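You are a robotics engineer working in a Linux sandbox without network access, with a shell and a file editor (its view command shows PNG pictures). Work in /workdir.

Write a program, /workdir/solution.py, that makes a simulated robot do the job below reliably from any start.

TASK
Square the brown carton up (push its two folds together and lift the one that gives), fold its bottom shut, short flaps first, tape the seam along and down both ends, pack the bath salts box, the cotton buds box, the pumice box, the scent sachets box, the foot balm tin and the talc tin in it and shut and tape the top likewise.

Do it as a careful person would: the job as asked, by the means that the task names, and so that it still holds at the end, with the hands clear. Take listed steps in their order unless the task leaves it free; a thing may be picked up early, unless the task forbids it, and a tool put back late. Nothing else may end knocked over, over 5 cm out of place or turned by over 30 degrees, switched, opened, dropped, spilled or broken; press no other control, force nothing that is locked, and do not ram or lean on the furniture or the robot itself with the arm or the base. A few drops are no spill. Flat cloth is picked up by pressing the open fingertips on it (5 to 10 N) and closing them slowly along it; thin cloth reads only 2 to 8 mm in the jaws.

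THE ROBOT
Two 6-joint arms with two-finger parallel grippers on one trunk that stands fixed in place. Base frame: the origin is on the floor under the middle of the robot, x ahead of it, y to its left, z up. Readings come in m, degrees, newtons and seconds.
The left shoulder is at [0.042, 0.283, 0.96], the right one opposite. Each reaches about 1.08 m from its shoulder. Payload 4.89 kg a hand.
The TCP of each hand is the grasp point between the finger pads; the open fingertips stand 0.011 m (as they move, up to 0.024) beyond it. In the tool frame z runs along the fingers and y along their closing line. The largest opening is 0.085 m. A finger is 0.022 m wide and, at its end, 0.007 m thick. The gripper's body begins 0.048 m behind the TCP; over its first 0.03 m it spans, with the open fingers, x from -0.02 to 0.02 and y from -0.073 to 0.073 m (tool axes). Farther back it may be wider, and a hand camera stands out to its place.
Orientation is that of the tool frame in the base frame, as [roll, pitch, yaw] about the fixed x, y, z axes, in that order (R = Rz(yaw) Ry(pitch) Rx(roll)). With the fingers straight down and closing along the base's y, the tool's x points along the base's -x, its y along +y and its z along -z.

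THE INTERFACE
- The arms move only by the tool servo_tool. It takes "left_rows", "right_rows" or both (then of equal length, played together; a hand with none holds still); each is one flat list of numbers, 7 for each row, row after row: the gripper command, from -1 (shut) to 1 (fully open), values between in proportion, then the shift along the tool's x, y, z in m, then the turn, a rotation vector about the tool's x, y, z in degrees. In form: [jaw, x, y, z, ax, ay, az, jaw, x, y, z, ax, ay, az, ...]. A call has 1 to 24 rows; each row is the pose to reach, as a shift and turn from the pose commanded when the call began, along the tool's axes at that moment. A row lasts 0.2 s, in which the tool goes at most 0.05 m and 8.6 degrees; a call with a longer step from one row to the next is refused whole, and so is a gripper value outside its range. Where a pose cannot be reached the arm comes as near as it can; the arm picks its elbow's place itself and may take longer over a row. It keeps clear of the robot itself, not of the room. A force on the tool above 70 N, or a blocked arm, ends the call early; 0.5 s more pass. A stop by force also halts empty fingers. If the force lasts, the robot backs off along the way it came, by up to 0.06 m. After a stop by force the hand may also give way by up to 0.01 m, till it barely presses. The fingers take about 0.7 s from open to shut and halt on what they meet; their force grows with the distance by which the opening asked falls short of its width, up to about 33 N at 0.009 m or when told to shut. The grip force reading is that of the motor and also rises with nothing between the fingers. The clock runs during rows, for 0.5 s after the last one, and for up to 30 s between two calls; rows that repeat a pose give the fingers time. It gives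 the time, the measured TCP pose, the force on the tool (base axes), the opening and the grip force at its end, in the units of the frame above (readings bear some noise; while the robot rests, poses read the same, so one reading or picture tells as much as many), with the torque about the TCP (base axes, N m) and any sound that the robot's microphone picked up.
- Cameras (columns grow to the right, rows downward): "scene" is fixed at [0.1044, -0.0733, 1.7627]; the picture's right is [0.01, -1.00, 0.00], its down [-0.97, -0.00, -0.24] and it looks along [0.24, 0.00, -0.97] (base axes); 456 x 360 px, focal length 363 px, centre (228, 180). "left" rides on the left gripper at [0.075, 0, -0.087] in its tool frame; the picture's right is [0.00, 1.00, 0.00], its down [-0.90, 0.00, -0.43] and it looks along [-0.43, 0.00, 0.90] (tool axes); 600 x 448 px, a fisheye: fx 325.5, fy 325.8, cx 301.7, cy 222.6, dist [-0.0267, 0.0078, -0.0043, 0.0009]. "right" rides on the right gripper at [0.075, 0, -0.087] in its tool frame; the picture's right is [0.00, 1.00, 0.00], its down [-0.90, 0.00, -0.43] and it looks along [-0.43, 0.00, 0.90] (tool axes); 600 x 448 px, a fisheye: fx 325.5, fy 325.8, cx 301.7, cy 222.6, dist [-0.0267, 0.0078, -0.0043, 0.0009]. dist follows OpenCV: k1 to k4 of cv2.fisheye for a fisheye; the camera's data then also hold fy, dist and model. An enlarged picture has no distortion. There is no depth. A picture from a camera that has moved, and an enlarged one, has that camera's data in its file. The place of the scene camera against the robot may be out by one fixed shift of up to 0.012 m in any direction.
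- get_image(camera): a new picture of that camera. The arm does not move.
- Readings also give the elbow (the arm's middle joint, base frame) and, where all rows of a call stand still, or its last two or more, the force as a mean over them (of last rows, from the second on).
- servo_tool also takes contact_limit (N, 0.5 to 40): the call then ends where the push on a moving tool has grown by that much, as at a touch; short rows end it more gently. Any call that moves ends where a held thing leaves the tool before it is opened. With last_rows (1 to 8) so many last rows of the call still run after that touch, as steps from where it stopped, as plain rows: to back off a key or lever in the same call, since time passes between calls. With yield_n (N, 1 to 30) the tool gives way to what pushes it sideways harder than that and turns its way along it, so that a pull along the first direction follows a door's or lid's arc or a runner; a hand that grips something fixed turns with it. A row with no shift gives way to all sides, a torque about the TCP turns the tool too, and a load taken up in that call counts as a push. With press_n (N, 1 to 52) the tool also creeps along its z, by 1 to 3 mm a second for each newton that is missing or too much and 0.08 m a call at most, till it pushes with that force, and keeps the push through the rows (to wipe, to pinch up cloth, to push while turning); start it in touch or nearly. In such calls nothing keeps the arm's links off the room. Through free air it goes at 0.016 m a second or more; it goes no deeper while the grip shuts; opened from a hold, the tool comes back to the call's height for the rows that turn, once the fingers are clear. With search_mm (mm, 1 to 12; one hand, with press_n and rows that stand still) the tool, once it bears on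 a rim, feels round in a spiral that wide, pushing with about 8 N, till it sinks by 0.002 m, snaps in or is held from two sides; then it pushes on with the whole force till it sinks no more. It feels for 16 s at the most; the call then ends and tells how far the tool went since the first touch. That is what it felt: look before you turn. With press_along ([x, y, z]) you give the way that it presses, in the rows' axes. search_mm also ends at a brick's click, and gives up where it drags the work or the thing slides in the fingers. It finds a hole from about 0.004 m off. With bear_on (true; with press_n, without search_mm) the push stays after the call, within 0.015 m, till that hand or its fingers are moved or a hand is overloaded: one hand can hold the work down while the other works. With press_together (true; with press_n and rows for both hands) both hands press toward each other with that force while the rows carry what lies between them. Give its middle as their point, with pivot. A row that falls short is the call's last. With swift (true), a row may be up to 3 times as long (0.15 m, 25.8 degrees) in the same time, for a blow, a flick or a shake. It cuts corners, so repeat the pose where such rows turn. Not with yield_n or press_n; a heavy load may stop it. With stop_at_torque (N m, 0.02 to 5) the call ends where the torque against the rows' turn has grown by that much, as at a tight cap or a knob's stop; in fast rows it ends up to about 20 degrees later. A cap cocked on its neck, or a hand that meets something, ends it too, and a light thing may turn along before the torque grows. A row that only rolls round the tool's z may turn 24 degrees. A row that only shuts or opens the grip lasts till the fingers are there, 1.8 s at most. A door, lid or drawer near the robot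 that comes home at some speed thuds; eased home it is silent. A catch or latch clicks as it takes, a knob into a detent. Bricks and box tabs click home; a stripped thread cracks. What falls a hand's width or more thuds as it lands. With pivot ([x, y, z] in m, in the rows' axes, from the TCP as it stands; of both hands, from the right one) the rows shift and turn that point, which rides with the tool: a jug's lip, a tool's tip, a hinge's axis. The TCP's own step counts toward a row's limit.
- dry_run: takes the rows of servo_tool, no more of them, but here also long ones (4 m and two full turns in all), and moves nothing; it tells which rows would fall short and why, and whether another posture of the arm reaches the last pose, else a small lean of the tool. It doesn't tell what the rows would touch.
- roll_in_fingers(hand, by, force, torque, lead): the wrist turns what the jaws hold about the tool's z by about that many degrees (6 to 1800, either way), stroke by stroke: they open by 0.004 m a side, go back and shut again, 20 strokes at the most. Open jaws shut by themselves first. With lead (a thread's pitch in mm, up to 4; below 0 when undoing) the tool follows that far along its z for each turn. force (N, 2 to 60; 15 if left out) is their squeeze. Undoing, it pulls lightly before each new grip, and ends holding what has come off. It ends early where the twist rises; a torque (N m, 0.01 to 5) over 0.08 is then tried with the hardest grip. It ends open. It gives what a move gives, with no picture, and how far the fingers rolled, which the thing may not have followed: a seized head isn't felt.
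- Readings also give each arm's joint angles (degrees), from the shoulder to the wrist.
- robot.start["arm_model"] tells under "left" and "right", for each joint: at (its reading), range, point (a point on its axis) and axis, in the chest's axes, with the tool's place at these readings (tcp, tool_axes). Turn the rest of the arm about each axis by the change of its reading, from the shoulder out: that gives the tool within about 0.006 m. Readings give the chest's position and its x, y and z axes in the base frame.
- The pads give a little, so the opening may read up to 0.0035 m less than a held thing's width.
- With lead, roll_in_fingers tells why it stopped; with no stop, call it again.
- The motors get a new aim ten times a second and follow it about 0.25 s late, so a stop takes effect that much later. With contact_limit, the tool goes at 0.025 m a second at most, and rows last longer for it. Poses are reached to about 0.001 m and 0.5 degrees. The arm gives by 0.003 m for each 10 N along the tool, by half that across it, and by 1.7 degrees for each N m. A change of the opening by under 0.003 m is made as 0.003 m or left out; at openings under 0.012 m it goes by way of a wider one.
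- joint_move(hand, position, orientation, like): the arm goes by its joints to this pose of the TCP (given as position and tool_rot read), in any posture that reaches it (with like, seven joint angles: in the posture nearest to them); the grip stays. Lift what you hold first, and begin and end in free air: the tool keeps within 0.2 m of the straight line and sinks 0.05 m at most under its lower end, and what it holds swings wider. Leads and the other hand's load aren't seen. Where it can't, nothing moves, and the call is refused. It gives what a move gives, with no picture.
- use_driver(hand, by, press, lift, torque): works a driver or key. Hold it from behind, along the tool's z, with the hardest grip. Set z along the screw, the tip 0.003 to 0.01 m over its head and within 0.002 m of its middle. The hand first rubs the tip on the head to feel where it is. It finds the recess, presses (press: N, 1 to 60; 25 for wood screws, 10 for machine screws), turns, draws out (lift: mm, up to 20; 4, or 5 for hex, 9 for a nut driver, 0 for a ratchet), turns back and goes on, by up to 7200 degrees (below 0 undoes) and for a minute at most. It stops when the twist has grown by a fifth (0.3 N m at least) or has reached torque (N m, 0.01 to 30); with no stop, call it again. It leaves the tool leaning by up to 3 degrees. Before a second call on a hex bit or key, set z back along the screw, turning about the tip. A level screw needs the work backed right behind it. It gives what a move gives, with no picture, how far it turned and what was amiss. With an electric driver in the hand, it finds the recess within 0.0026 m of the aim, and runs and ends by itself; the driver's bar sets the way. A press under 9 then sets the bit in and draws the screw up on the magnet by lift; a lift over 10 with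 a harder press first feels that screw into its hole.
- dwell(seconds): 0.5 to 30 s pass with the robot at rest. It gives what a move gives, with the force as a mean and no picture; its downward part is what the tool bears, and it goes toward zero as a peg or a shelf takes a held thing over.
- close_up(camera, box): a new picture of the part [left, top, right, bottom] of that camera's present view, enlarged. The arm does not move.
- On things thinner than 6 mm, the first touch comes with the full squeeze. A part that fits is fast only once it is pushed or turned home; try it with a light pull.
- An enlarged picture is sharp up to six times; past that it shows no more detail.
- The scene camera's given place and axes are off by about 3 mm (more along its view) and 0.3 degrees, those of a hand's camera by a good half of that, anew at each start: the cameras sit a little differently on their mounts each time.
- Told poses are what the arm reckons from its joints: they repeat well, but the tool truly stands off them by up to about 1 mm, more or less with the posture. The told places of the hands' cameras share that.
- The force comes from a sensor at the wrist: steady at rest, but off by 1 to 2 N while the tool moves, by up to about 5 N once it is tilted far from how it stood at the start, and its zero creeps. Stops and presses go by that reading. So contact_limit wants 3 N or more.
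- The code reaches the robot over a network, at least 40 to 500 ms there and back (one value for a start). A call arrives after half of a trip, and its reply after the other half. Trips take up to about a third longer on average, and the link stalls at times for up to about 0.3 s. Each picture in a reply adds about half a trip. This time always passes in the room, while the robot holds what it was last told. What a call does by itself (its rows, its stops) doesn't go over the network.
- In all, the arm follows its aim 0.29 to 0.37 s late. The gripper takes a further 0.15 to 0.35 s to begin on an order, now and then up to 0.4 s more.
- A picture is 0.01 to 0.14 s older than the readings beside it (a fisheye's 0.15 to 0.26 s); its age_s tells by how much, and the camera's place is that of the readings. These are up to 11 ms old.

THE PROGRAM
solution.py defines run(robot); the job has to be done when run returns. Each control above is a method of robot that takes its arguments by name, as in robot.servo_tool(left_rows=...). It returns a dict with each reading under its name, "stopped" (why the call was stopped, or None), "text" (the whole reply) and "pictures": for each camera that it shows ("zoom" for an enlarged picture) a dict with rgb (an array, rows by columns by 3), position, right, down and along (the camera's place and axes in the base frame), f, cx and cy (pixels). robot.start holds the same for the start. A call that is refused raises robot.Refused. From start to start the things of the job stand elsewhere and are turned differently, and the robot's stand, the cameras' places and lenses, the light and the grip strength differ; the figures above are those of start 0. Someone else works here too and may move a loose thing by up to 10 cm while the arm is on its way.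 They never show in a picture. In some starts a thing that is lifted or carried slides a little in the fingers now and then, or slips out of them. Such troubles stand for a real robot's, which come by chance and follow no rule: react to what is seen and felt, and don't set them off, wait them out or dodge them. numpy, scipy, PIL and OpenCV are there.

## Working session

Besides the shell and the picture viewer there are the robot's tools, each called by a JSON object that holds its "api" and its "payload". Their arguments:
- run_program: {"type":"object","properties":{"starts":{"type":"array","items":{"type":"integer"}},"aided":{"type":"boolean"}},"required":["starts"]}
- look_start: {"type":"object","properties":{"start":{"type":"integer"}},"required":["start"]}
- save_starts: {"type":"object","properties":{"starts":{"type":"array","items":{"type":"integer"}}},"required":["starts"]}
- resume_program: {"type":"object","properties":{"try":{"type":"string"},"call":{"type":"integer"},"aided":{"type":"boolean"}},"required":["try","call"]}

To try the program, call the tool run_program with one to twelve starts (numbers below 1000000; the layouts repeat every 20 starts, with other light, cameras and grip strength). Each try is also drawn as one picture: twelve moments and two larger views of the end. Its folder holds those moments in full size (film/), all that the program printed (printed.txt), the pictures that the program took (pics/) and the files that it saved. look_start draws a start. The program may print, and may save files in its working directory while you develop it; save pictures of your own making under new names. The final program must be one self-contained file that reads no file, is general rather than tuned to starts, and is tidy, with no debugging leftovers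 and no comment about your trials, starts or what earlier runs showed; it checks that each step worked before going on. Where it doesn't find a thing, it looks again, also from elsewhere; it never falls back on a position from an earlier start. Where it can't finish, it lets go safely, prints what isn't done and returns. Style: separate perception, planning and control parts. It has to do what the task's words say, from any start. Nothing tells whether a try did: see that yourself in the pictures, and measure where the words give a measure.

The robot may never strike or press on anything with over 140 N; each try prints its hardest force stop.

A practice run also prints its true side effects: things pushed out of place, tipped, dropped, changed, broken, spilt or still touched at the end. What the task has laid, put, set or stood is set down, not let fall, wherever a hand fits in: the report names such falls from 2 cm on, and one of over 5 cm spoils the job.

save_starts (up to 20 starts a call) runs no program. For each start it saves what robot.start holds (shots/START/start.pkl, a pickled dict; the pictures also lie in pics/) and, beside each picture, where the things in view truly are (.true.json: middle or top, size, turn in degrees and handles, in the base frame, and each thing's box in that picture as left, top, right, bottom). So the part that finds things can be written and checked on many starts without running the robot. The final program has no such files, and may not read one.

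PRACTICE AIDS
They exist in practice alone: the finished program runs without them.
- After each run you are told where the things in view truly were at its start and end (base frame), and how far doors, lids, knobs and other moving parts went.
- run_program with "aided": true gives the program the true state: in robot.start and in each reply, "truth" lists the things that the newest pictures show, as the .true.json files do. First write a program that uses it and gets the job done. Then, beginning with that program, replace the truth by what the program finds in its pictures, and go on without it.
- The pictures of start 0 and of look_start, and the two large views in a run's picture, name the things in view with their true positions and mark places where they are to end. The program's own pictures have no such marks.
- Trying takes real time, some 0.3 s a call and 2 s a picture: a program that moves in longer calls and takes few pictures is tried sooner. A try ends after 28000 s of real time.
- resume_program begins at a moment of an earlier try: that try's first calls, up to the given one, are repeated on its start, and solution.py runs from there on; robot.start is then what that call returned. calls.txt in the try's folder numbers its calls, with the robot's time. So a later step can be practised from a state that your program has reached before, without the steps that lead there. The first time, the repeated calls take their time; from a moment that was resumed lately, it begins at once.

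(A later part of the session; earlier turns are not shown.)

View /workdir/runs/042_start3/film.png

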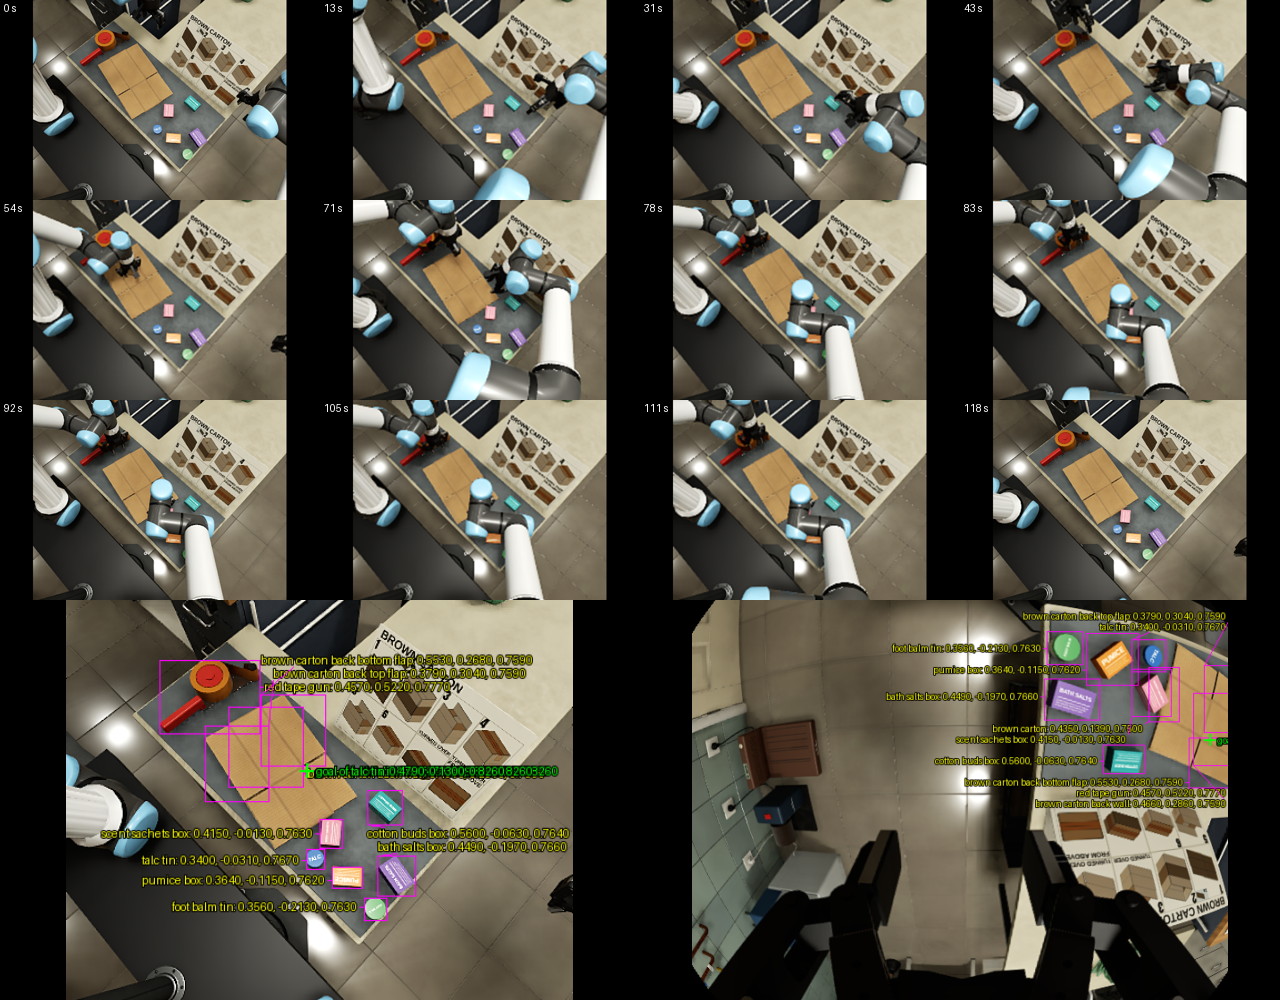

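```bash
cd /workdir && wc -l src/*.py && cat tmp/all1.txt | cut -c1-250
```

```text
   94 src/s1_geom.py
  117 src/s2_things.py
  273 src/s3_see.py
  155 src/s4_arm.py
  311 src/s5_moves.py
  258 src/s6_plan.py
  177 src/s7_rig.py
  543 src/s8_job.py
 1928 total
start 0
     24    1 drag [0.02 0.   0.  ]
     24    1 drag room 25 [0] {'left': 1}
     56    1 square room 17 0 {'left': 1, 'right': 1}
     93   15 carry roll -180 to 0 80 -90 [[15, 48, -1, 1], [30, 48, -1, 1]] room 14
    119   15 fold_short_flaps room 25 0 {'left': 1, 'right': 1}
    145   16 fold_long_flaps room 25 [8] {'left': 1, 'right': 1}
    181   19 carry roll -180 to 30 0 -120 [[0, 38, 1, 1], [0, 38, 1, 1]] room 23
    200   19 <genexpr> room 18 [0] {'left': -1, 'right': 1}
    200   19 <genexpr> room 19 [0] {'left': -1, 'right': 1}
    200   19 take_gun room 11 [0] {'left': 1}
    321   25 carry roll -90 to -30 -40 -130 [[-30, 28, 1, 1], [-60, 28, 1, 1]] room 13
    348   59 SETBACK Setback: there is no room to turn the carton, or it does not stay turned ['<lambda>', 'turn']
    355  106 SETBACK Setback: there is no room to turn the carton, or it does not stay turned ['<lambda>', 'turn']
    362  152 SETBACK Setback: there is no room to turn the carton, or it does not stay turned ['<lambda>', 'turn']
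Stopped: there is no room to turn the carton, or it does not stay turned. Not done: turn the carton upright; pack the bath salts box; pack the cotton buds box; pack the pumice box; pack the scent sachets box; pack the foot balm tin; pack the talc tin
0 sim 372 s, 119 calls, cpu 152 s; gun lean 0
start 4
     23    1 drag [ 0.01 -0.02  0.  ]
     23    1 drag room 25 [0] {'left': 1}
     45    1 square room 17 0 {'left': 1, 'right': 1}
     80   14 carry roll -180 to -30 -80 -130 [[60, 28, 1, 1], [30, 55, 1, 1]] room 14
    119   20 fold_short_flaps room 25 0 {'left': 1, 'right': 1}
    138   20 fold_long_flaps room 25 [16] {'right': 1, 'left': 1}
    198   26 <genexpr> room 22 [2] {'left': -1, 'right': 1}
    198   26 <genexpr> room 19 [0] {'left': -1, 'right': 1}
    198   26 take_gun room 25 [0] {'left': 1}
    309   31 carry roll -90 to -60 -40 -110 [[-30, 28, 1, 1], [-45, 38, 1, 1]] room 22
    340   38 carry roll 0 to -0 40 -90 [[-45, 28, 1, 1], [-45, 38, 1, 1]] room 20
    362   38 pack bath salts box ['left'] room 10 lean 24
    400   39 pack cotton buds box ['right'] room 10 lean -24
    435   39 pack pumice box ['right'] room -11 lean 36
    435   39 SETBACK Setback: there is no room to take the pumice box ['<lambda>', 'pack', 'take_good']
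   JUMP right [ 45.398  59.436  15.247  57.18  106.685 137.685] [ 45.594     nan     nan     nan 106.626 137.879]
   JUMP right [ 45.398  59.436  15.247  57.18  106.685 137.685] [ 45.787     nan     nan     nan 106.568 138.072]
   JUMP right [ 45.398  59.436  15.247  57.18  106.685 137.685] [ 45.787     nan     nan     nan 106.568 138.072]
   JUMP right [ 45.398  59.436  15.247  57.18  106.685 137.685] [ 45.787     nan     nan     nan 106.568 138.072]
   JUMP right [ 45.398  59.436  15.247  57.18  106.685 137.685] [ 44.489     nan     nan     nan 104.204 134.495]
    442   39 pack pumice box ['right'] room -11 lean 36
    442   39 SETBACK Setback: there is no room to take the pumice box ['<lambda>', 'pack', 'take_good']
    449   39 pack pumice box ['right'] room -11 lean 36
    449   39 SETBACK Setback: there is no room to take the pumice box ['<lambda>', 'pack', 'take_good']
Stopped: there is no room to take the pumice box. Not done: pack the pumice box; pack the scent sachets box; pack the foot balm tin; pack the talc tin; fold the top's short flaps; fold its long flaps; tape the top.
4 sim 458 s, 150 calls, cpu 39 s; gun lean 0
start 6
     15    1 drag [ 0.02 -0.01  0.  ]
     15    1 drag room 25 [0] {'left': 1}
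     40    2 square room 16 0 {'left': 1, 'right': 1}
     74   12 carry roll -180 to -90 -40 -90 [[45, 28, 1, 1], [30, 55, 1, 1]] room 11
    101   16 fold_short_flaps room 25 0 {'left': 1, 'right': 1}
    124   17 fold_long_flaps room 25 [16] {'right': 1, 'left': 1}
    179   20 <genexpr> room 25 [2] {'left': -1, 'right': 1}
    179   20 <genexpr> room 19 [0] {'left': -1, 'right': 1}
    179   20 take_gun room 25 [2] {'left': 1}
    291   23 carry roll -90 to -90 0 -80 [[-30, 48, -1, 1], [-45, 38, 1, 1]] room 21
    312   25 carry roll 0 to 0 0 -70 [[-45, 48, -1, 1], [-45, 38, 1, 1]] room 18
    335   26 pack bath salts box ['left'] room 10 lean 24
    376   26 pack cotton buds box ['left'] room 10 lean -24
    411   27 pack pumice box ['right'] room 1 lean 36
    450   27 pack scent sachets box ['left'] room 10 lean -24
    490   28 pack foot balm tin ['left'] room 10 lean 0
    528   29 pack talc tin ['left'] room 10 lean 12
    564   29 fold_short_flaps room 25 0 {'left': 1, 'right': 1}
    592   29 fold_long_flaps room 25 [21] {'right': -1, 'left': 1}
    644   38 carry roll 0 to -90 -120 -90 [[0, 48, -1, 1], [0, 38, 1, 1]] room 23
    664   38 <genexpr> room 25 [2] {'left': -1, 'right': 1}
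    664   38 <genexpr> room 19 [0] {'left': -1, 'right': 1}
    664   38 take_gun room 25 [2] {'left': 1}
6 sim 776 s, 263 calls, cpu 39 s; gun lean 0
start 7
     18    1 drag [-0.01  0.02 -0.  ]
     18    1 drag room 25 [0] {'left': 1}
     40    2 square room 14 0 {'left': 1, 'right': 1}
     78    6 carry roll -180 to -30 -120 -60 [[60, 28, 1, 1], [90, 38, 1, -1]] room 4
    112   13 fold_short_flaps room 25 0 {'left': 1, 'right': 1}
    157   13 fold_long_flaps room 25 [20] {'right': 1, 'left': 1}
    205   15 <genexpr> room -6 [40] {'left': -1, 'right': 1}
    205   15 SETBACK Setback: the arms have no room ['tape', '<genexpr>', 'fpo', 'pick_option']
    214   15 <genexpr> room -6 [40] {'left': -1, 'right': 1}
    214   15 SETBACK Setback: the arms have no room ['tape', '<genexpr>', 'fpo', 'pick_option']
    223   16 <genexpr> room -6 [40] {'left': -1, 'right': 1}
    223   16 SETBACK Setback: the arms have no room ['tape', '<genexpr>', 'fpo', 'pick_option']
   JUMP left [-10.148  54.55   14.496  83.792  77.883 -38.574] [-10.297     nan     nan     nan  77.845 -38.722]
   JUMP left [-10.148  54.55   14.496  83.792  77.883 -38.574] [-10.297     nan     nan     nan  77.845 -38.722]
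   JUMP left [-10.148  54.55   14.496  83.792  77.883 -38.574] [-10.297     nan     nan     nan  77.845 -38.722]
Stopped: the arms have no room. Not done: tape the bottom; turn the carton upright; pack the bath salts box; pack the cotton buds box; pack the pumice box; pack the scent sachets box; pack the foot balm tin; pack the talc tin; fold the top's short fl
7 sim 230 s, 67 calls, cpu 16 s; gun lean 24
start 8
     21    1 drag [0.03 0.03 0.  ]
     21    1 drag room 25 [0] {'left': 1}
     44    1 square room 10 0 {'left': 1, 'right': 1}
     76   12 carry roll -180 to -30 80 -90 [[15, 38, 1, 1], [45, 48, -1, 1]] room 18
    101   13 fold_short_flaps room 25 0 {'left': 1, 'right': 1}
    126   13 fold_long_flaps room 17 [8] {'left': 1, 'right': 1}
    163   16 carry roll -180 to 0 -40 -120 [[0, 38, 1, 1], [0, 38, 1, 1]] room 25
    185   16 <genexpr> room 24 [28] {'left': -1, 'right': 1}
    185   16 <genexpr> room 19 [0] {'left': -1, 'right': 1}
    185   17 take_gun room 25 [0] {'left': 1}
    293   29 carry roll -90 to -60 -40 -110 [[-30, 48, -1, 1], [-45, 38, 1, 1]] room 6
    313   40 carry roll 0 to 60 40 -90 [[-45, 28, 1, 1], [-45, 38, 1, 1]] room 9
    341   40 pack bath salts box ['right'] room 10 lean 24
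    391   41 pack cotton buds box ['right'] room 10 lean -24
    429   41 pack pumice box ['left'] room 10 lean 24
    465   41 pack scent sachets box ['right'] room 10 lean -24
    499   42 pack foot balm tin ['left'] room 10 lean 0
    538   43 pack talc tin ['left'] room 10 lean 0
    571   43 fold_short_flaps room 25 0 {'left': 1, 'right': 1}
    595   43 fold_long_flaps room 18 [8] {'left': 1, 'right': 1}
    631   47 carry roll 0 to 0 -80 -110 [[0, 48, -1, 1], [0, 38, 1, 1]] room 17
    653   48 <genexpr> room 25 [4] {'left': -1, 'right': 1}
    653   48 <genexpr> room 19 [0] {'left': -1, 'right': 1}
    653   48 take_gun room 25 [0] {'left': 1}
8 sim 775 s, 269 calls, cpu 50 s; gun lean 0
start 10
     14    1 square room 15 0 {'left': 1, 'right': 1}
     51    9 carry roll -180 to -90 -80 -90 [[45, 28, 1, 1], [30, 55, 1, 1]] room 16
     74   11 fold_short_flaps room 25 0 {'left': 1, 'right': 1}
     98   11 fold_long_flaps room 25 [16] {'right': 1, 'left': 1}
    147   14 <genexpr> room 25 [2] {'left': -1, 'right': 1}
    147   14 <genexpr> room 19 [0] {'left': -1, 'right': 1}
    147   14 take_gun room 25 [2] {'left': 1}
    258   17 carry roll -90 to -90 -40 -80 [[-45, 48, -1, 1], [-45, 38, 1, 1]] room 25
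    279   20 carry roll 0 to -30 0 -80 [[-45, 28, 1, 1], [-45, 38, 1, 1]] room 20
    301   21 pack bath salts box ['left'] room 10 lean 24
    339   22 pack cotton buds box ['left'] room 10 lean -24
    379   22 pack pumice box ['left'] room 10 lean 24
    416   23 pack scent sachets box ['left'] room 10 lean -24
    464   23 pack foot balm tin ['left'] room 10 lean 0
    505   24 pack talc tin ['left'] room 10 lean 0
    537   24 fold_short_flaps room 25 0 {'left': 1, 'right': 1}
    560   24 fold_long_flaps room 25 [17] {'right': -1, 'left': 1}
    614   34 carry roll 0 to -90 -120 -90 [[0, 48, -1, 1], [0, 38, 1, 1]] room 18
    633   34 <genexpr> room 25 [2] {'left': -1, 'right': 1}
    633   34 <genexpr> room 19 [0] {'left': -1, 'right': 1}
    633   34 take_gun room 25 [2] {'left': 1}
10 sim 746 s, 252 calls, cpu 35 s; gun lean 0
start 11
     19    1 drag [0.03 0.   0.  ]
     19    1 drag room 25 [0] {'left': 1}
     39    1 square room 12 0 {'left': 1, 'right': 1}
     73   16 carry roll -180 to -60 40 -110 [[30, 38, 1, 1], [45, 48, -1, 1]] room 15
     98   17 fold_short_flaps room 25 0 {'left': 1, 'right': 1}
    122   17 fold_long_flaps room 19 [8] {'left': 1, 'right': 1}
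    161   21 carry roll -180 to 0 -40 -130 [[0, 38, 1, 1], [0, 38, 1, 1]] room 25
    189   21 <genexpr> room 25 [2] {'left': -1, 'right': 1}
    189   21 <genexpr> room 19 [0] {'left': -1, 'right': 1}
    189   21 take_gun room 24 [0] {'left': 1}
    306   31 carry roll -90 to -30 0 -110 [[-30, 28, 1, 1], [-45, 38, 1, 1]] room 10
    339   37 carry roll 0 to 30 40 -100 [[-45, 28, 1, 1], [-45, 38, 1, 1]] room 16
    365   38 pack bath salts box ['right'] room 1 lean 24
    401   38 pack cotton buds box ['right'] room 10 lean -24
    438   39 pack pumice box ['right'] room 10 lean 24
    479   39 pack scent sachets box ['right'] room 10 lean -24
    519   40 pack foot balm tin ['left'] room 10 lean 0
    559   41 pack talc tin ['left'] room 10 lean 0
    592   41 fold_short_flaps room 25 0 {'left': 1, 'right': 1}
    618   41 fold_long_flaps room 25 [21] {'right': -1, 'left': 1}
    670   48 carry roll 0 to -30 -80 -130 [[0, 48, -1, 1], [0, 38, 1, 1]] room 17
    690   49 <genexpr> room 25 [2] {'left': -1, 'right': 1}
    690   49 <genexpr> room 19 [0] {'left': -1, 'right': 1}
    690   49 take_gun room 24 [0] {'left': 1}
11 sim 806 s, 273 calls, cpu 50 s; gun lean 0
start 12
     28    1 drag [0.01 0.   0.  ]
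     28    1 drag room 25 [0] {'left': 1}
     53    2 square room 17 0 {'left': 1, 'right': 1}
     88   12 carry roll -180 to 0 40 -90 [[15, 48, -1, 1], [30, 48, -1, 1]] room 15
    118   13 fold_short_flaps room 25 0 {'left': 1, 'right': 1}
    143   13 fold_long_flaps room 25 [20] {'right': 1, 'left': 1}
    190   17 carry roll -180 to 30 -80 -120 [[0, 38, 1, 1], [0, 38, 1, 1]] room 25
    218   17 <genexpr> room 20 [2] {'left': -1, 'right': 1}
    218   17 <genexpr> room 19 [0] {'left': -1, 'right': 1}
    218   18 take_gun room 15 [0] {'left': 1}
    334   29 carry roll -90 to -30 -40 -110 [[-15, 48, -1, 1], [-45, 38, 1, 1]] room 4
    355   41 carry roll 0 to 30 0 -110 [[-45, 28, 1, 1], [-45, 28, 1, 1]] room 8
    383   41 pack bath salts box ['right'] room 10 lean 24
    425   41 pack cotton buds box ['right'] room 3 lean -24
    462   42 pack pumice box ['right'] room 10 lean 24
    502   43 pack scent sachets box ['left'] room 10 lean -24
    538   43 pack foot balm tin ['left'] room 10 lean 0
    577   44 pack talc tin ['left'] room 10 lean 0
    612   44 fold_short_flaps room 25 0 {'left': 1, 'right': 1}
    637   45 fold_long_flaps room 25 [21] {'right': -1, 'left': 1}
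    692   49 carry roll 0 to 30 -80 -120 [[0, 48, -1, 1], [0, 38, 1, 1]] room 20
    712   50 <genexpr> room 25 [2] {'left': -1, 'right': 1}
    712   50 <genexpr> room 19 [0] {'left': -1, 'right': 1}
    712   50 take_gun room 15 [0] {'left': 1}
12 sim 828 s, 280 calls, cpu 52 s; gun lean 0
start 13
     15    1 drag [0.04 0.01 0.  ]
     15    1 drag room 25 [0] {'left': 1}
     39    1 square room 13 0 {'left': 1, 'right': 1}
     79   19 carry roll -180 to -30 80 -90 [[15, 48, -1, 1], [30, 48, -1, 1]] room 9
    106   22 fold_short_flaps room 25 0 {'left': 1, 'right': 1}
    131   23 fold_long_flaps room 22 [20] {'right': 1, 'left': 1}
    177   25 carry roll -180 to 30 -40 -120 [[0, 38, 1, 1], [0, 38, 1, 1]] room 20
    205   26 <genexpr> room 18 [0] {'left': -1, 'right': 1}
    205   26 <genexpr> room 19 [0] {'left': -1, 'right': 1}
    205   26 take_gun room 6 [0] {'left': 1}
    321   36 carry roll -90 to 0 -40 -110 [[-15, 48, -1, 1], [-45, 28, 1, 1]] room 4
    343   68 SETBACK Setback: there is no room to turn the carton, or it does not stay turned ['<lambda>', 'turn']
    350  109 SETBACK Setback: there is no room to turn the carton, or it does not stay turned ['<lambda>', 'turn']
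    357  151 SETBACK Setback: there is no room to turn the carton, or it does not stay turned ['<lambda>', 'turn']
Stopped: there is no room to turn the carton, or it does not stay turned. Not done: turn the carton upright; pack the bath salts box; pack the cotton buds box; pack the pumice box; pack the scent sachets box; pack the foot balm tin; pack the talc tin
13 sim 370 s, 120 calls, cpu 151 s; gun lean 0
start 14
     15    1 square room 25 0 {'left': 1, 'right': 1}
     51    9 carry roll -180 to -90 -80 -90 [[45, 28, 1, 1], [30, 55, 1, 1]] room 18
     76   12 fold_short_flaps room 25 0 {'left': 1, 'right': 1}
    100   12 fold_long_flaps room 25 [16] {'right': 1, 'left': 1}
    149   15 <genexpr> room 25 [2] {'left': -1, 'right': 1}
    149   15 <genexpr> room 19 [0] {'left': -1, 'right': 1}
    149   15 take_gun room 25 [2] {'left': 1}
    261   18 carry roll -90 to -30 -80 -80 [[-45, 38, 1, 1], [-45, 38, 1, 1]] room 25
    286   21 carry roll 0 to -30 0 -80 [[-45, 28, 1, 1], [-45, 38, 1, 1]] room 17
    307   21 pack bath salts box ['left'] room 10 lean 24
    345   22 pack cotton buds box ['right'] room 10 lean -24
    381   22 pack pumice box ['left'] room 10 lean 24
    417   23 pack scent sachets box ['left'] room 10 lean -24
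    452   23 pack foot balm tin ['left'] room 10 lean 0
    490   24 pack talc tin ['left'] room 10 lean 0
    522   24 fold_short_flaps room 25 0 {'left': 1, 'right': 1}
    545   25 fold_long_flaps room 25 [17] {'right': -1, 'left': 1}
    599   34 carry roll 0 to -90 -120 -90 [[0, 48, -1, 1], [0, 38, 1, 1]] room 18
    618   35 <genexpr> room 25 [2] {'left': -1, 'right': 1}
    618   35 <genexpr> room 19 [0] {'left': -1, 'right': 1}
    618   35 take_gun room 25 [2] {'left': 1}
14 sim 732 s, 248 calls, cpu 36 s; gun lean 0
start 15
     19    1 drag [0.02 0.   0.  ]
     19    1 drag room 25 [0] {'left': 1}
     44    1 square room 16 0 {'left': 1, 'right': 1}
     78   21 carry roll -180 to 0 40 -90 [[15, 48, -1, 1], [45, 48, -1, 1]] room 15
    106   22 fold_short_flaps room 25 0 {'left': 1, 'right': 1}
    132   23 fold_long_flaps room 25 [8] {'left': 1, 'right': 1}
    168   28 carry roll -180 to 0 40 -120 [[0, 38, 1, 1], [0, 38, 1, 1]] room 25
    187   29 <genexpr> room 18 [18] {'left': -1, 'right': 1}
    187   29 <genexpr> room 19 [0] {'left': -1, 'right': 1}
    187   29 take_gun room 25 [0] {'left': 1}
    305   35 carry roll -90 to -60 -40 -120 [[-30, 38, 1, 1], [-30, 38, 1, -1]] room 20
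    337   45 carry roll 0 to 60 0 -100 [[-45, 28, 1, 1], [-45, 38, 1, 1]] room 16
    370   45 pack bath salts box ['left'] room 10 lean 24
    409   46 pack cotton buds box ['right'] room 10 lean -24
    446   46 pack pumice box ['left'] room 10 lean 24
    486   47 pack scent sachets box ['right'] room 10 lean -24
    528   47 pack foot balm tin ['left'] room 10 lean 12
    569   48 pack talc tin ['left'] room 10 lean 0
    609   48 fold_short_flaps room 25 0 {'left': 1, 'right': 1}
    635   48 fold_long_flaps room 25 [21] {'right': -1, 'left': 1}
    690   54 carry roll 0 to -30 -80 -130 [[0, 48, -1, 1], [-45, 28, 1, 1]] room 17
    714   54 <genexpr> room 17 [0] {'left': -1, 'right': 1}
    714   54 <genexpr> room 19 [0] {'left': -1, 'right': 1}
    714   54 take_gun room 25 [0] {'left': 1}
15 sim 842 s, 282 calls, cpu 55 s; gun lean 0
start 17
     15    1 drag [0.02 0.01 0.  ]
     15    1 drag room 25 [0] {'left': 1}
     38    1 square room 13 0 {'left': 1, 'right': 1}
     70   16 carry roll -180 to 0 80 -90 [[15, 48, -1, 1], [30, 48, -1, 1]] room 14
    101   17 fold_short_flaps room 25 0 {'left': 1, 'right': 1}
    126   17 fold_long_flaps room 25 [8] {'left': 1, 'right': 1}
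    163   22 carry roll -180 to 0 0 -120 [[0, 38, 1, 1], [0, 38, 1, 1]] room 22
    182   22 <genexpr> room 23 [18] {'left': -1, 'right': 1}
    182   22 <genexpr> room 19 [0] {'left': -1, 'right': 1}
    182   22 take_gun room 23 [0] {'left': 1}
    295   27 carry roll -90 to -60 -40 -130 [[-30, 28, 1, 1], [-45, 28, 1, 1]] room 19
    323   61 SETBACK Setback: there is no room to turn the carton, or it does not stay turned ['<lambda>', 'turn']
    330  107 SETBACK Setback: there is no room to turn the carton, or it does not stay turned ['<lambda>', 'turn']
    337  152 SETBACK Setback: there is no room to turn the carton, or it does not stay turned ['<lambda>', 'turn']
Stopped: there is no room to turn the carton, or it does not stay turned. Not done: turn the carton upright; pack the bath salts box; pack the cotton buds box; pack the pumice box; pack the scent sachets box; pack the foot balm tin; pack the talc tin
17 sim 347 s, 114 calls, cpu 152 s; gun lean 0
start 18
     19    1 drag [0.01 0.   0.  ]
     19    1 drag room 25 [0] {'left': 1}
     44    1 square room 16 0 {'left': 1, 'right': 1}
     77   20 carry roll -180 to 0 40 -90 [[15, 48, -1, 1], [30, 48, -1, 1]] room 15
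    109   20 fold_short_flaps room 25 0 {'left': 1, 'right': 1}
    134   21 fold_long_flaps room 25 [8] {'left': 1, 'right': 1}
    170   26 carry roll -180 to 0 40 -120 [[0, 38, 1, 1], [0, 38, 1, 1]] room 21
    189   27 <genexpr> room 16 [6] {'left': -1, 'right': 1}
    189   27 <genexpr> room 19 [0] {'left': -1, 'right': 1}
    189   27 take_gun room 25 [0] {'left': 1}
    301   34 carry roll -90 to -30 -40 -130 [[-30, 38, 1, 1], [-45, 48, -1, -1]] room 16
    330   73 SETBACK Setback: there is no room to turn the carton, or it does not stay turned ['<lambda>', 'turn']
    337  126 SETBACK Setback: there is no room to turn the carton, or it does not stay turned ['<lambda>', 'turn']
    344  178 SETBACK Setback: there is no room to turn the carton, or it does not stay turned ['<lambda>', 'turn']
Stopped: there is no room to turn the carton, or it does not stay turned. Not done: turn the carton upright; pack the bath salts box; pack the cotton buds box; pack the pumice box; pack the scent sachets box; pack the foot balm tin; pack the talc tin
18 sim 359 s, 118 calls, cpu 179 s; gun lean 0
start 19
     23    1 drag [0.03 0.   0.  ]
     23    1 drag room 25 [0] {'left': 1}
     55    1 square room 18 0 {'left': 1, 'right': 1}
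     93   14 carry roll -180 to 0 40 -90 [[15, 48, -1, 1], [45, 48, -1, 1]] room 13
    122   16 fold_short_flaps room 25 0 {'left': 1, 'right': 1}
    147   17 fold_long_flaps room 25 [8] {'left': 1, 'right': 1}
    183   20 carry roll -180 to 0 -80 -120 [[0, 38, 1, 1], [-15, 28, 1, 1]] room 20
    202   20 <genexpr> room 17 [0] {'left': -1, 'right': 1}
    202   21 <genexpr> room 19 [0] {'left': -1, 'right': 1}
    202   21 take_gun room 11 [0] {'left': 1}
    331   27 carry roll -90 to -30 -40 -130 [[-30, 28, 1, 1], [-60, 28, 1, 1]] room 13
    361   40 carry roll -90 to -30 -40 -110 [[0, 38, 1, 1], [0, 48, -1, -1]] room 25
    385   54 carry roll 0 to 60 0 -100 [[-45, 28, 1, 1], [-45, 28, 1, 1]] room 8
    416   56 pack bath salts box ['right'] room 10 lean 24
    464   57 pack cotton buds box ['right'] room 10 lean -24
    503   57 pack pumice box ['right'] room 10 lean 24
    543   57 pack scent sachets box ['right'] room 10 lean -24
    581   59 pack foot balm tin ['left'] room 10 lean 0
    621   59 pack talc tin ['left'] room 10 lean 0
    654   60 fold_short_flaps room 25 0 {'left': 1, 'right': 1}
    680   60 fold_long_flaps room 25 [21] {'right': -1, 'left': 1}
    746   62 <genexpr> room 12 [4] {'left': -1, 'right': 1}
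    746   62 <genexpr> room 8 [2] {'left': -1, 'right': 1}
    746   62 take_gun room 11 [0] {'left': 1}
19 sim 862 s, 284 calls, cpu 65 s; gun lean 0
```

```bash
cd /workdir && cat src/s1_geom.py src/s2_things.py
```

```text
"""Square up a flat carton, shut and tape its bottom, pack six goods, shut and tape its top.

Parts: geometry, the things, perception, planning (arm model, hand poses, choices) and control.
Lengths are in metres, angles in degrees, forces in newtons. A pose is a 4 x 4 matrix.
"""
import re
from collections import namedtuple
from contextlib import suppress
from functools import lru_cache
from itertools import groupby, product

import cv2
import numpy as np
from scipy.spatial.transform import Rotation

# ======================================================================================
# Geometry
# ======================================================================================

X, Y, Z = np.eye(3)
HANDS = ("left", "right")


def unit(v):
    return v / np.linalg.norm(v, axis=-1, keepdims=True)


def sin(degrees):
    return np.sin(np.radians(degrees))


def cos(degrees):
    return np.cos(np.radians(degrees))


def pose(position=(0, 0, 0), axes=np.eye(3)):
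    result = np.zeros(np.shape(axes)[:-2] + (4, 4))
    result[..., :3, :3], result[..., :3, 3], result[..., 3, 3] = axes, position, 1
    return result


def turned(axis, degrees):
    return pose(axes=Rotation.from_rotvec(np.radians(degrees) * axis).as_matrix())


def placed(x, y, z, yaw):
    return pose((x, y, z)) @ turned(Z, yaw)


def yaw_of(frame):
    return np.degrees(np.arctan2(frame[1, 0], frame[0, 0]))


def apply(frame, points):
    return np.asarray(points) @ np.swapaxes(frame[..., :3, :3], -1, -2) + frame[..., None, :3, 3]


def difference(start, end):
    """Shift and rotation vector that lead from one pose to another, in the axes of the first."""
    step = np.linalg.inv(start) @ end
    return step[..., :3, 3], Rotation.from_matrix(step[..., :3, :3]).as_rotvec(degrees=True)


def blend(start, end, share):
    shift, spin = difference(start, end)
    return start @ pose(shift * share, Rotation.from_rotvec(spin * share, degrees=True).as_matrix())


def apart(first, second):
    """Distance and angle between two poses."""
    return tuple(np.linalg.norm(part, axis=-1) for part in difference(first, second))


def outline(faces, count=10):
    """Points along the edges of some four-sided faces."""
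    shares = np.linspace(0.02, 0.98, count)[:, None]
    return faces[:, :, None] * (1 - shares) + np.roll(faces, -1, 1)[:, :, None] * shares


def surface(faces):
    """Points all over some faces, as balls of no size."""
    edges = outline(faces, 7)
    points = np.linspace(edges[:, 0], edges[:, 2, ::-1], 5).reshape(-1, 3)
    return np.insert(points, 3, 0, -1)


def stages(*marks):
    """Rows that run evenly through marks, each given as (number of rows to get there, values...)."""
    rows = [np.array(marks[0][1:], float)]
    for count, *values in marks[1:]:
        rows += list(np.linspace(rows[-1], values, count + 1)[1:])
    return rows


# ======================================================================================
# The things
# ======================================================================================

Box = namedtuple("Box", "frame half")
Colour = namedtuple("Colour", "hue depth glossy")    # depth: the saturation that counts in full
BROWN, RED, DARK = Colour(36, 0.19, False), Colour(3, 0.25, False), Colour(None, 0, False)

# The packing board. Its frame has x away from the robot.
BOARD_Z = 0.748
BOARD_HALF = np.array([0.17, 0.43])

# The carton, measured between its creases. Flat, its frame has the fold that gives at +x.
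HALF_LENGTH, HALF_WIDTH, HALF_HEIGHT = 0.11, 0.075, 0.051
FLAP, CARD = 0.076, 0.003
SHORT_DROP = 0.004      # the short flaps hinge this much nearer to the middle than the long ones
SPRING_BACK = 0.57      # a crease keeps this share of its greatest bend
FLAT_HALF = np.array([HALF_LENGTH + HALF_WIDTH, HALF_HEIGHT + FLAP])

# The tape gun lies on its side. Its frame has x from the handle to the head and z up.
GUN_HALF = np.array([0.154, 0.063, 0.029])
GUN_GRIP = np.array([-0.042, -0.0165, 0.0])
GUN_MARK = np.array([-0.107, -0.0165, 0.013])   # on the handle, before the camera of the hand that holds it
GUN_ROLL = np.array([0.036, 0.011, 0.0])
GUN_RIM = np.array([0.036, 0.0645, -0.025])     # the roll's lower edge, on the side away from the roller
GUN_ROLLER, ROLLER_RADIUS = np.array([0.1412, -0.0497, 0.0]), 0.012
HANDLE_WIDTH = 0.022

# The goods, in the order of packing. Their frames lie in the middle of their bases, with x along
# their lengths. A hand fits into the carton only along its centre line, so they go there in three
# stacks; place tells how far from the carton's middle. The lowest boxes touch the end walls.
Good = namedtuple("Good", "size round colour place")
GOODS = {
    "bath salts box": Good(np.array([0.078, 0.050, 0.036]), False, Colour(277, 0.11, True), -0.071),
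    "cotton buds box": Good(np.array([0.072, 0.046, 0.032]), False, Colour(176, 0.14, True), 0.074),
    "pumice box": Good(np.array([0.070, 0.044, 0.028]), False, Colour(33, 0.22, True), -0.072),
    "scent sachets box": Good(np.array([0.064, 0.048, 0.030]), False, Colour(352, 0.09, True), 0.075),
    "foot balm tin": Good(np.array([0.050, 0.050, 0.030]), True, Colour(118, 0.15, True), 0.0025),
    "talc tin": Good(np.array([0.044, 0.044, 0.038]), True, Colour(213, 0.15, True), 0.0025),
}


class Carton(namedtuple("Carton", "x y yaw skew roll top bottom")):
    """The opened carton: its place, how far it is out of square, and how it is rolled about the seam.

    roll is 0 when upright; top and bottom tell how far the short and the long flaps are folded in.
    """

    def height(self):
        """Height of its middle over the board."""
        if self.roll % 180:
            return CARD + HALF_WIDTH * cos(self.skew)
        under = self.top if self.roll % 360 else self.bottom
        return HALF_HEIGHT + max(CARD, FLAP * cos(under[1]) - 0.001)

    def frame(self):
        """An upright frame at its middle, with x along the seam toward the right hand's end."""
        return placed(self.x, self.y, BOARD_Z + self.height(), self.yaw)

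    def mouth(self):
        """The same frame, raised to the creases of the upper long flaps."""
        return self.frame() @ pose(HALF_HEIGHT * Z)

    def upper(self):
        return self.bottom if self.roll % 360 else self.top

    def folded(self, short, long):
        return self._replace(**{"bottom" if self.roll % 360 else "top": (short, long)})

    def faces(self):
        across = turned(Z, self.skew)[:3, 1]
        ends, sides = (HALF_LENGTH + 0.002) * X, (HALF_WIDTH + 0.002) * across
        faces = []
        for kind, middle, half, out in ((0, ends, sides, np.cross(across, Z)), (1, sides, ends, Y)):
            height = HALF_HEIGHT + 0.002 - (0 if kind else SHORT_DROP)
            for side in (1, -1):
                bottom, top = ([side * middle + up * height, side * middle + up * (height + FLAP * cos(flaps[kind]))
                                - side * out * FLAP * sin(flaps[kind])] for up, flaps in ((-Z, self.bottom), (Z, self.top)))
                faces += [(a - half, a + half, b + half, b - half) for a, b in (bottom, top, (bottom[0], top[0]))]
        return apply(self.frame() @ turned(X, self.roll), faces)

    def box(self):
        return bounds(self.frame(), self.faces())


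def bounds(frame, faces):
    """The least box along the axes of a frame that holds some faces."""
    points = apply(np.linalg.inv(frame), faces.reshape(-1, 3))
    return Box(frame @ pose((points.max(0) + points.min(0)) / 2), np.ptp(points, axis=0) / 2)


def prism(middle, half, height, sides=4):
    """The faces of an upright block, or with more sides of a drum, that stands on middle."""
    angles = (np.arange(sides) + 0.5) * 360 / sides
    ring = np.column_stack([cos(angles) * half[0], sin(angles) * half[1], 0 * angles]) / cos(180 / sides)
    following, up = np.roll(ring, 1, 0), height * Z
    return middle + np.concatenate([np.stack([ring, following, following + up, ring + up], 1),
                                    np.stack([ring, following, 0 * ring, 0 * ring], 1) + up])


# The rigid things: the faces by which each is seen, their colour, and the faces round all of it.
Rigid = namedtuple("Rigid", "faces colour hull")
FLAT, GUN = "flat carton", "tape gun"
BOARD_FACES = prism(0 * Z, BOARD_HALF, 0.0)
FLAT_FACES = prism(0 * Z, FLAT_HALF, 3 * CARD)
GUN_RED_FACES = np.concatenate([prism(np.array([-0.0895, GUN_GRIP[1], -0.013]), (0.063, 0.0105), 0.026),
                                prism(GUN_ROLL + 0.026 * Z, (0.037, 0.037), 0.0, 14)])
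RIGID = {FLAT: Rigid(FLAT_FACES, BROWN, FLAT_FACES),
         GUN: Rigid(GUN_RED_FACES, RED, prism(-GUN_HALF[2] * Z, GUN_HALF, 2 * GUN_HALF[2])),
         **{name: Rigid(faces, good.colour, faces) for name, good in GOODS.items()
            for faces in [prism(0 * Z, good.size / 2, good.size[2], 14 if good.round else 4)]}}


def rigid_box(name, frame):
    return bounds(frame, apply(frame, RIGID[name].hull))
```

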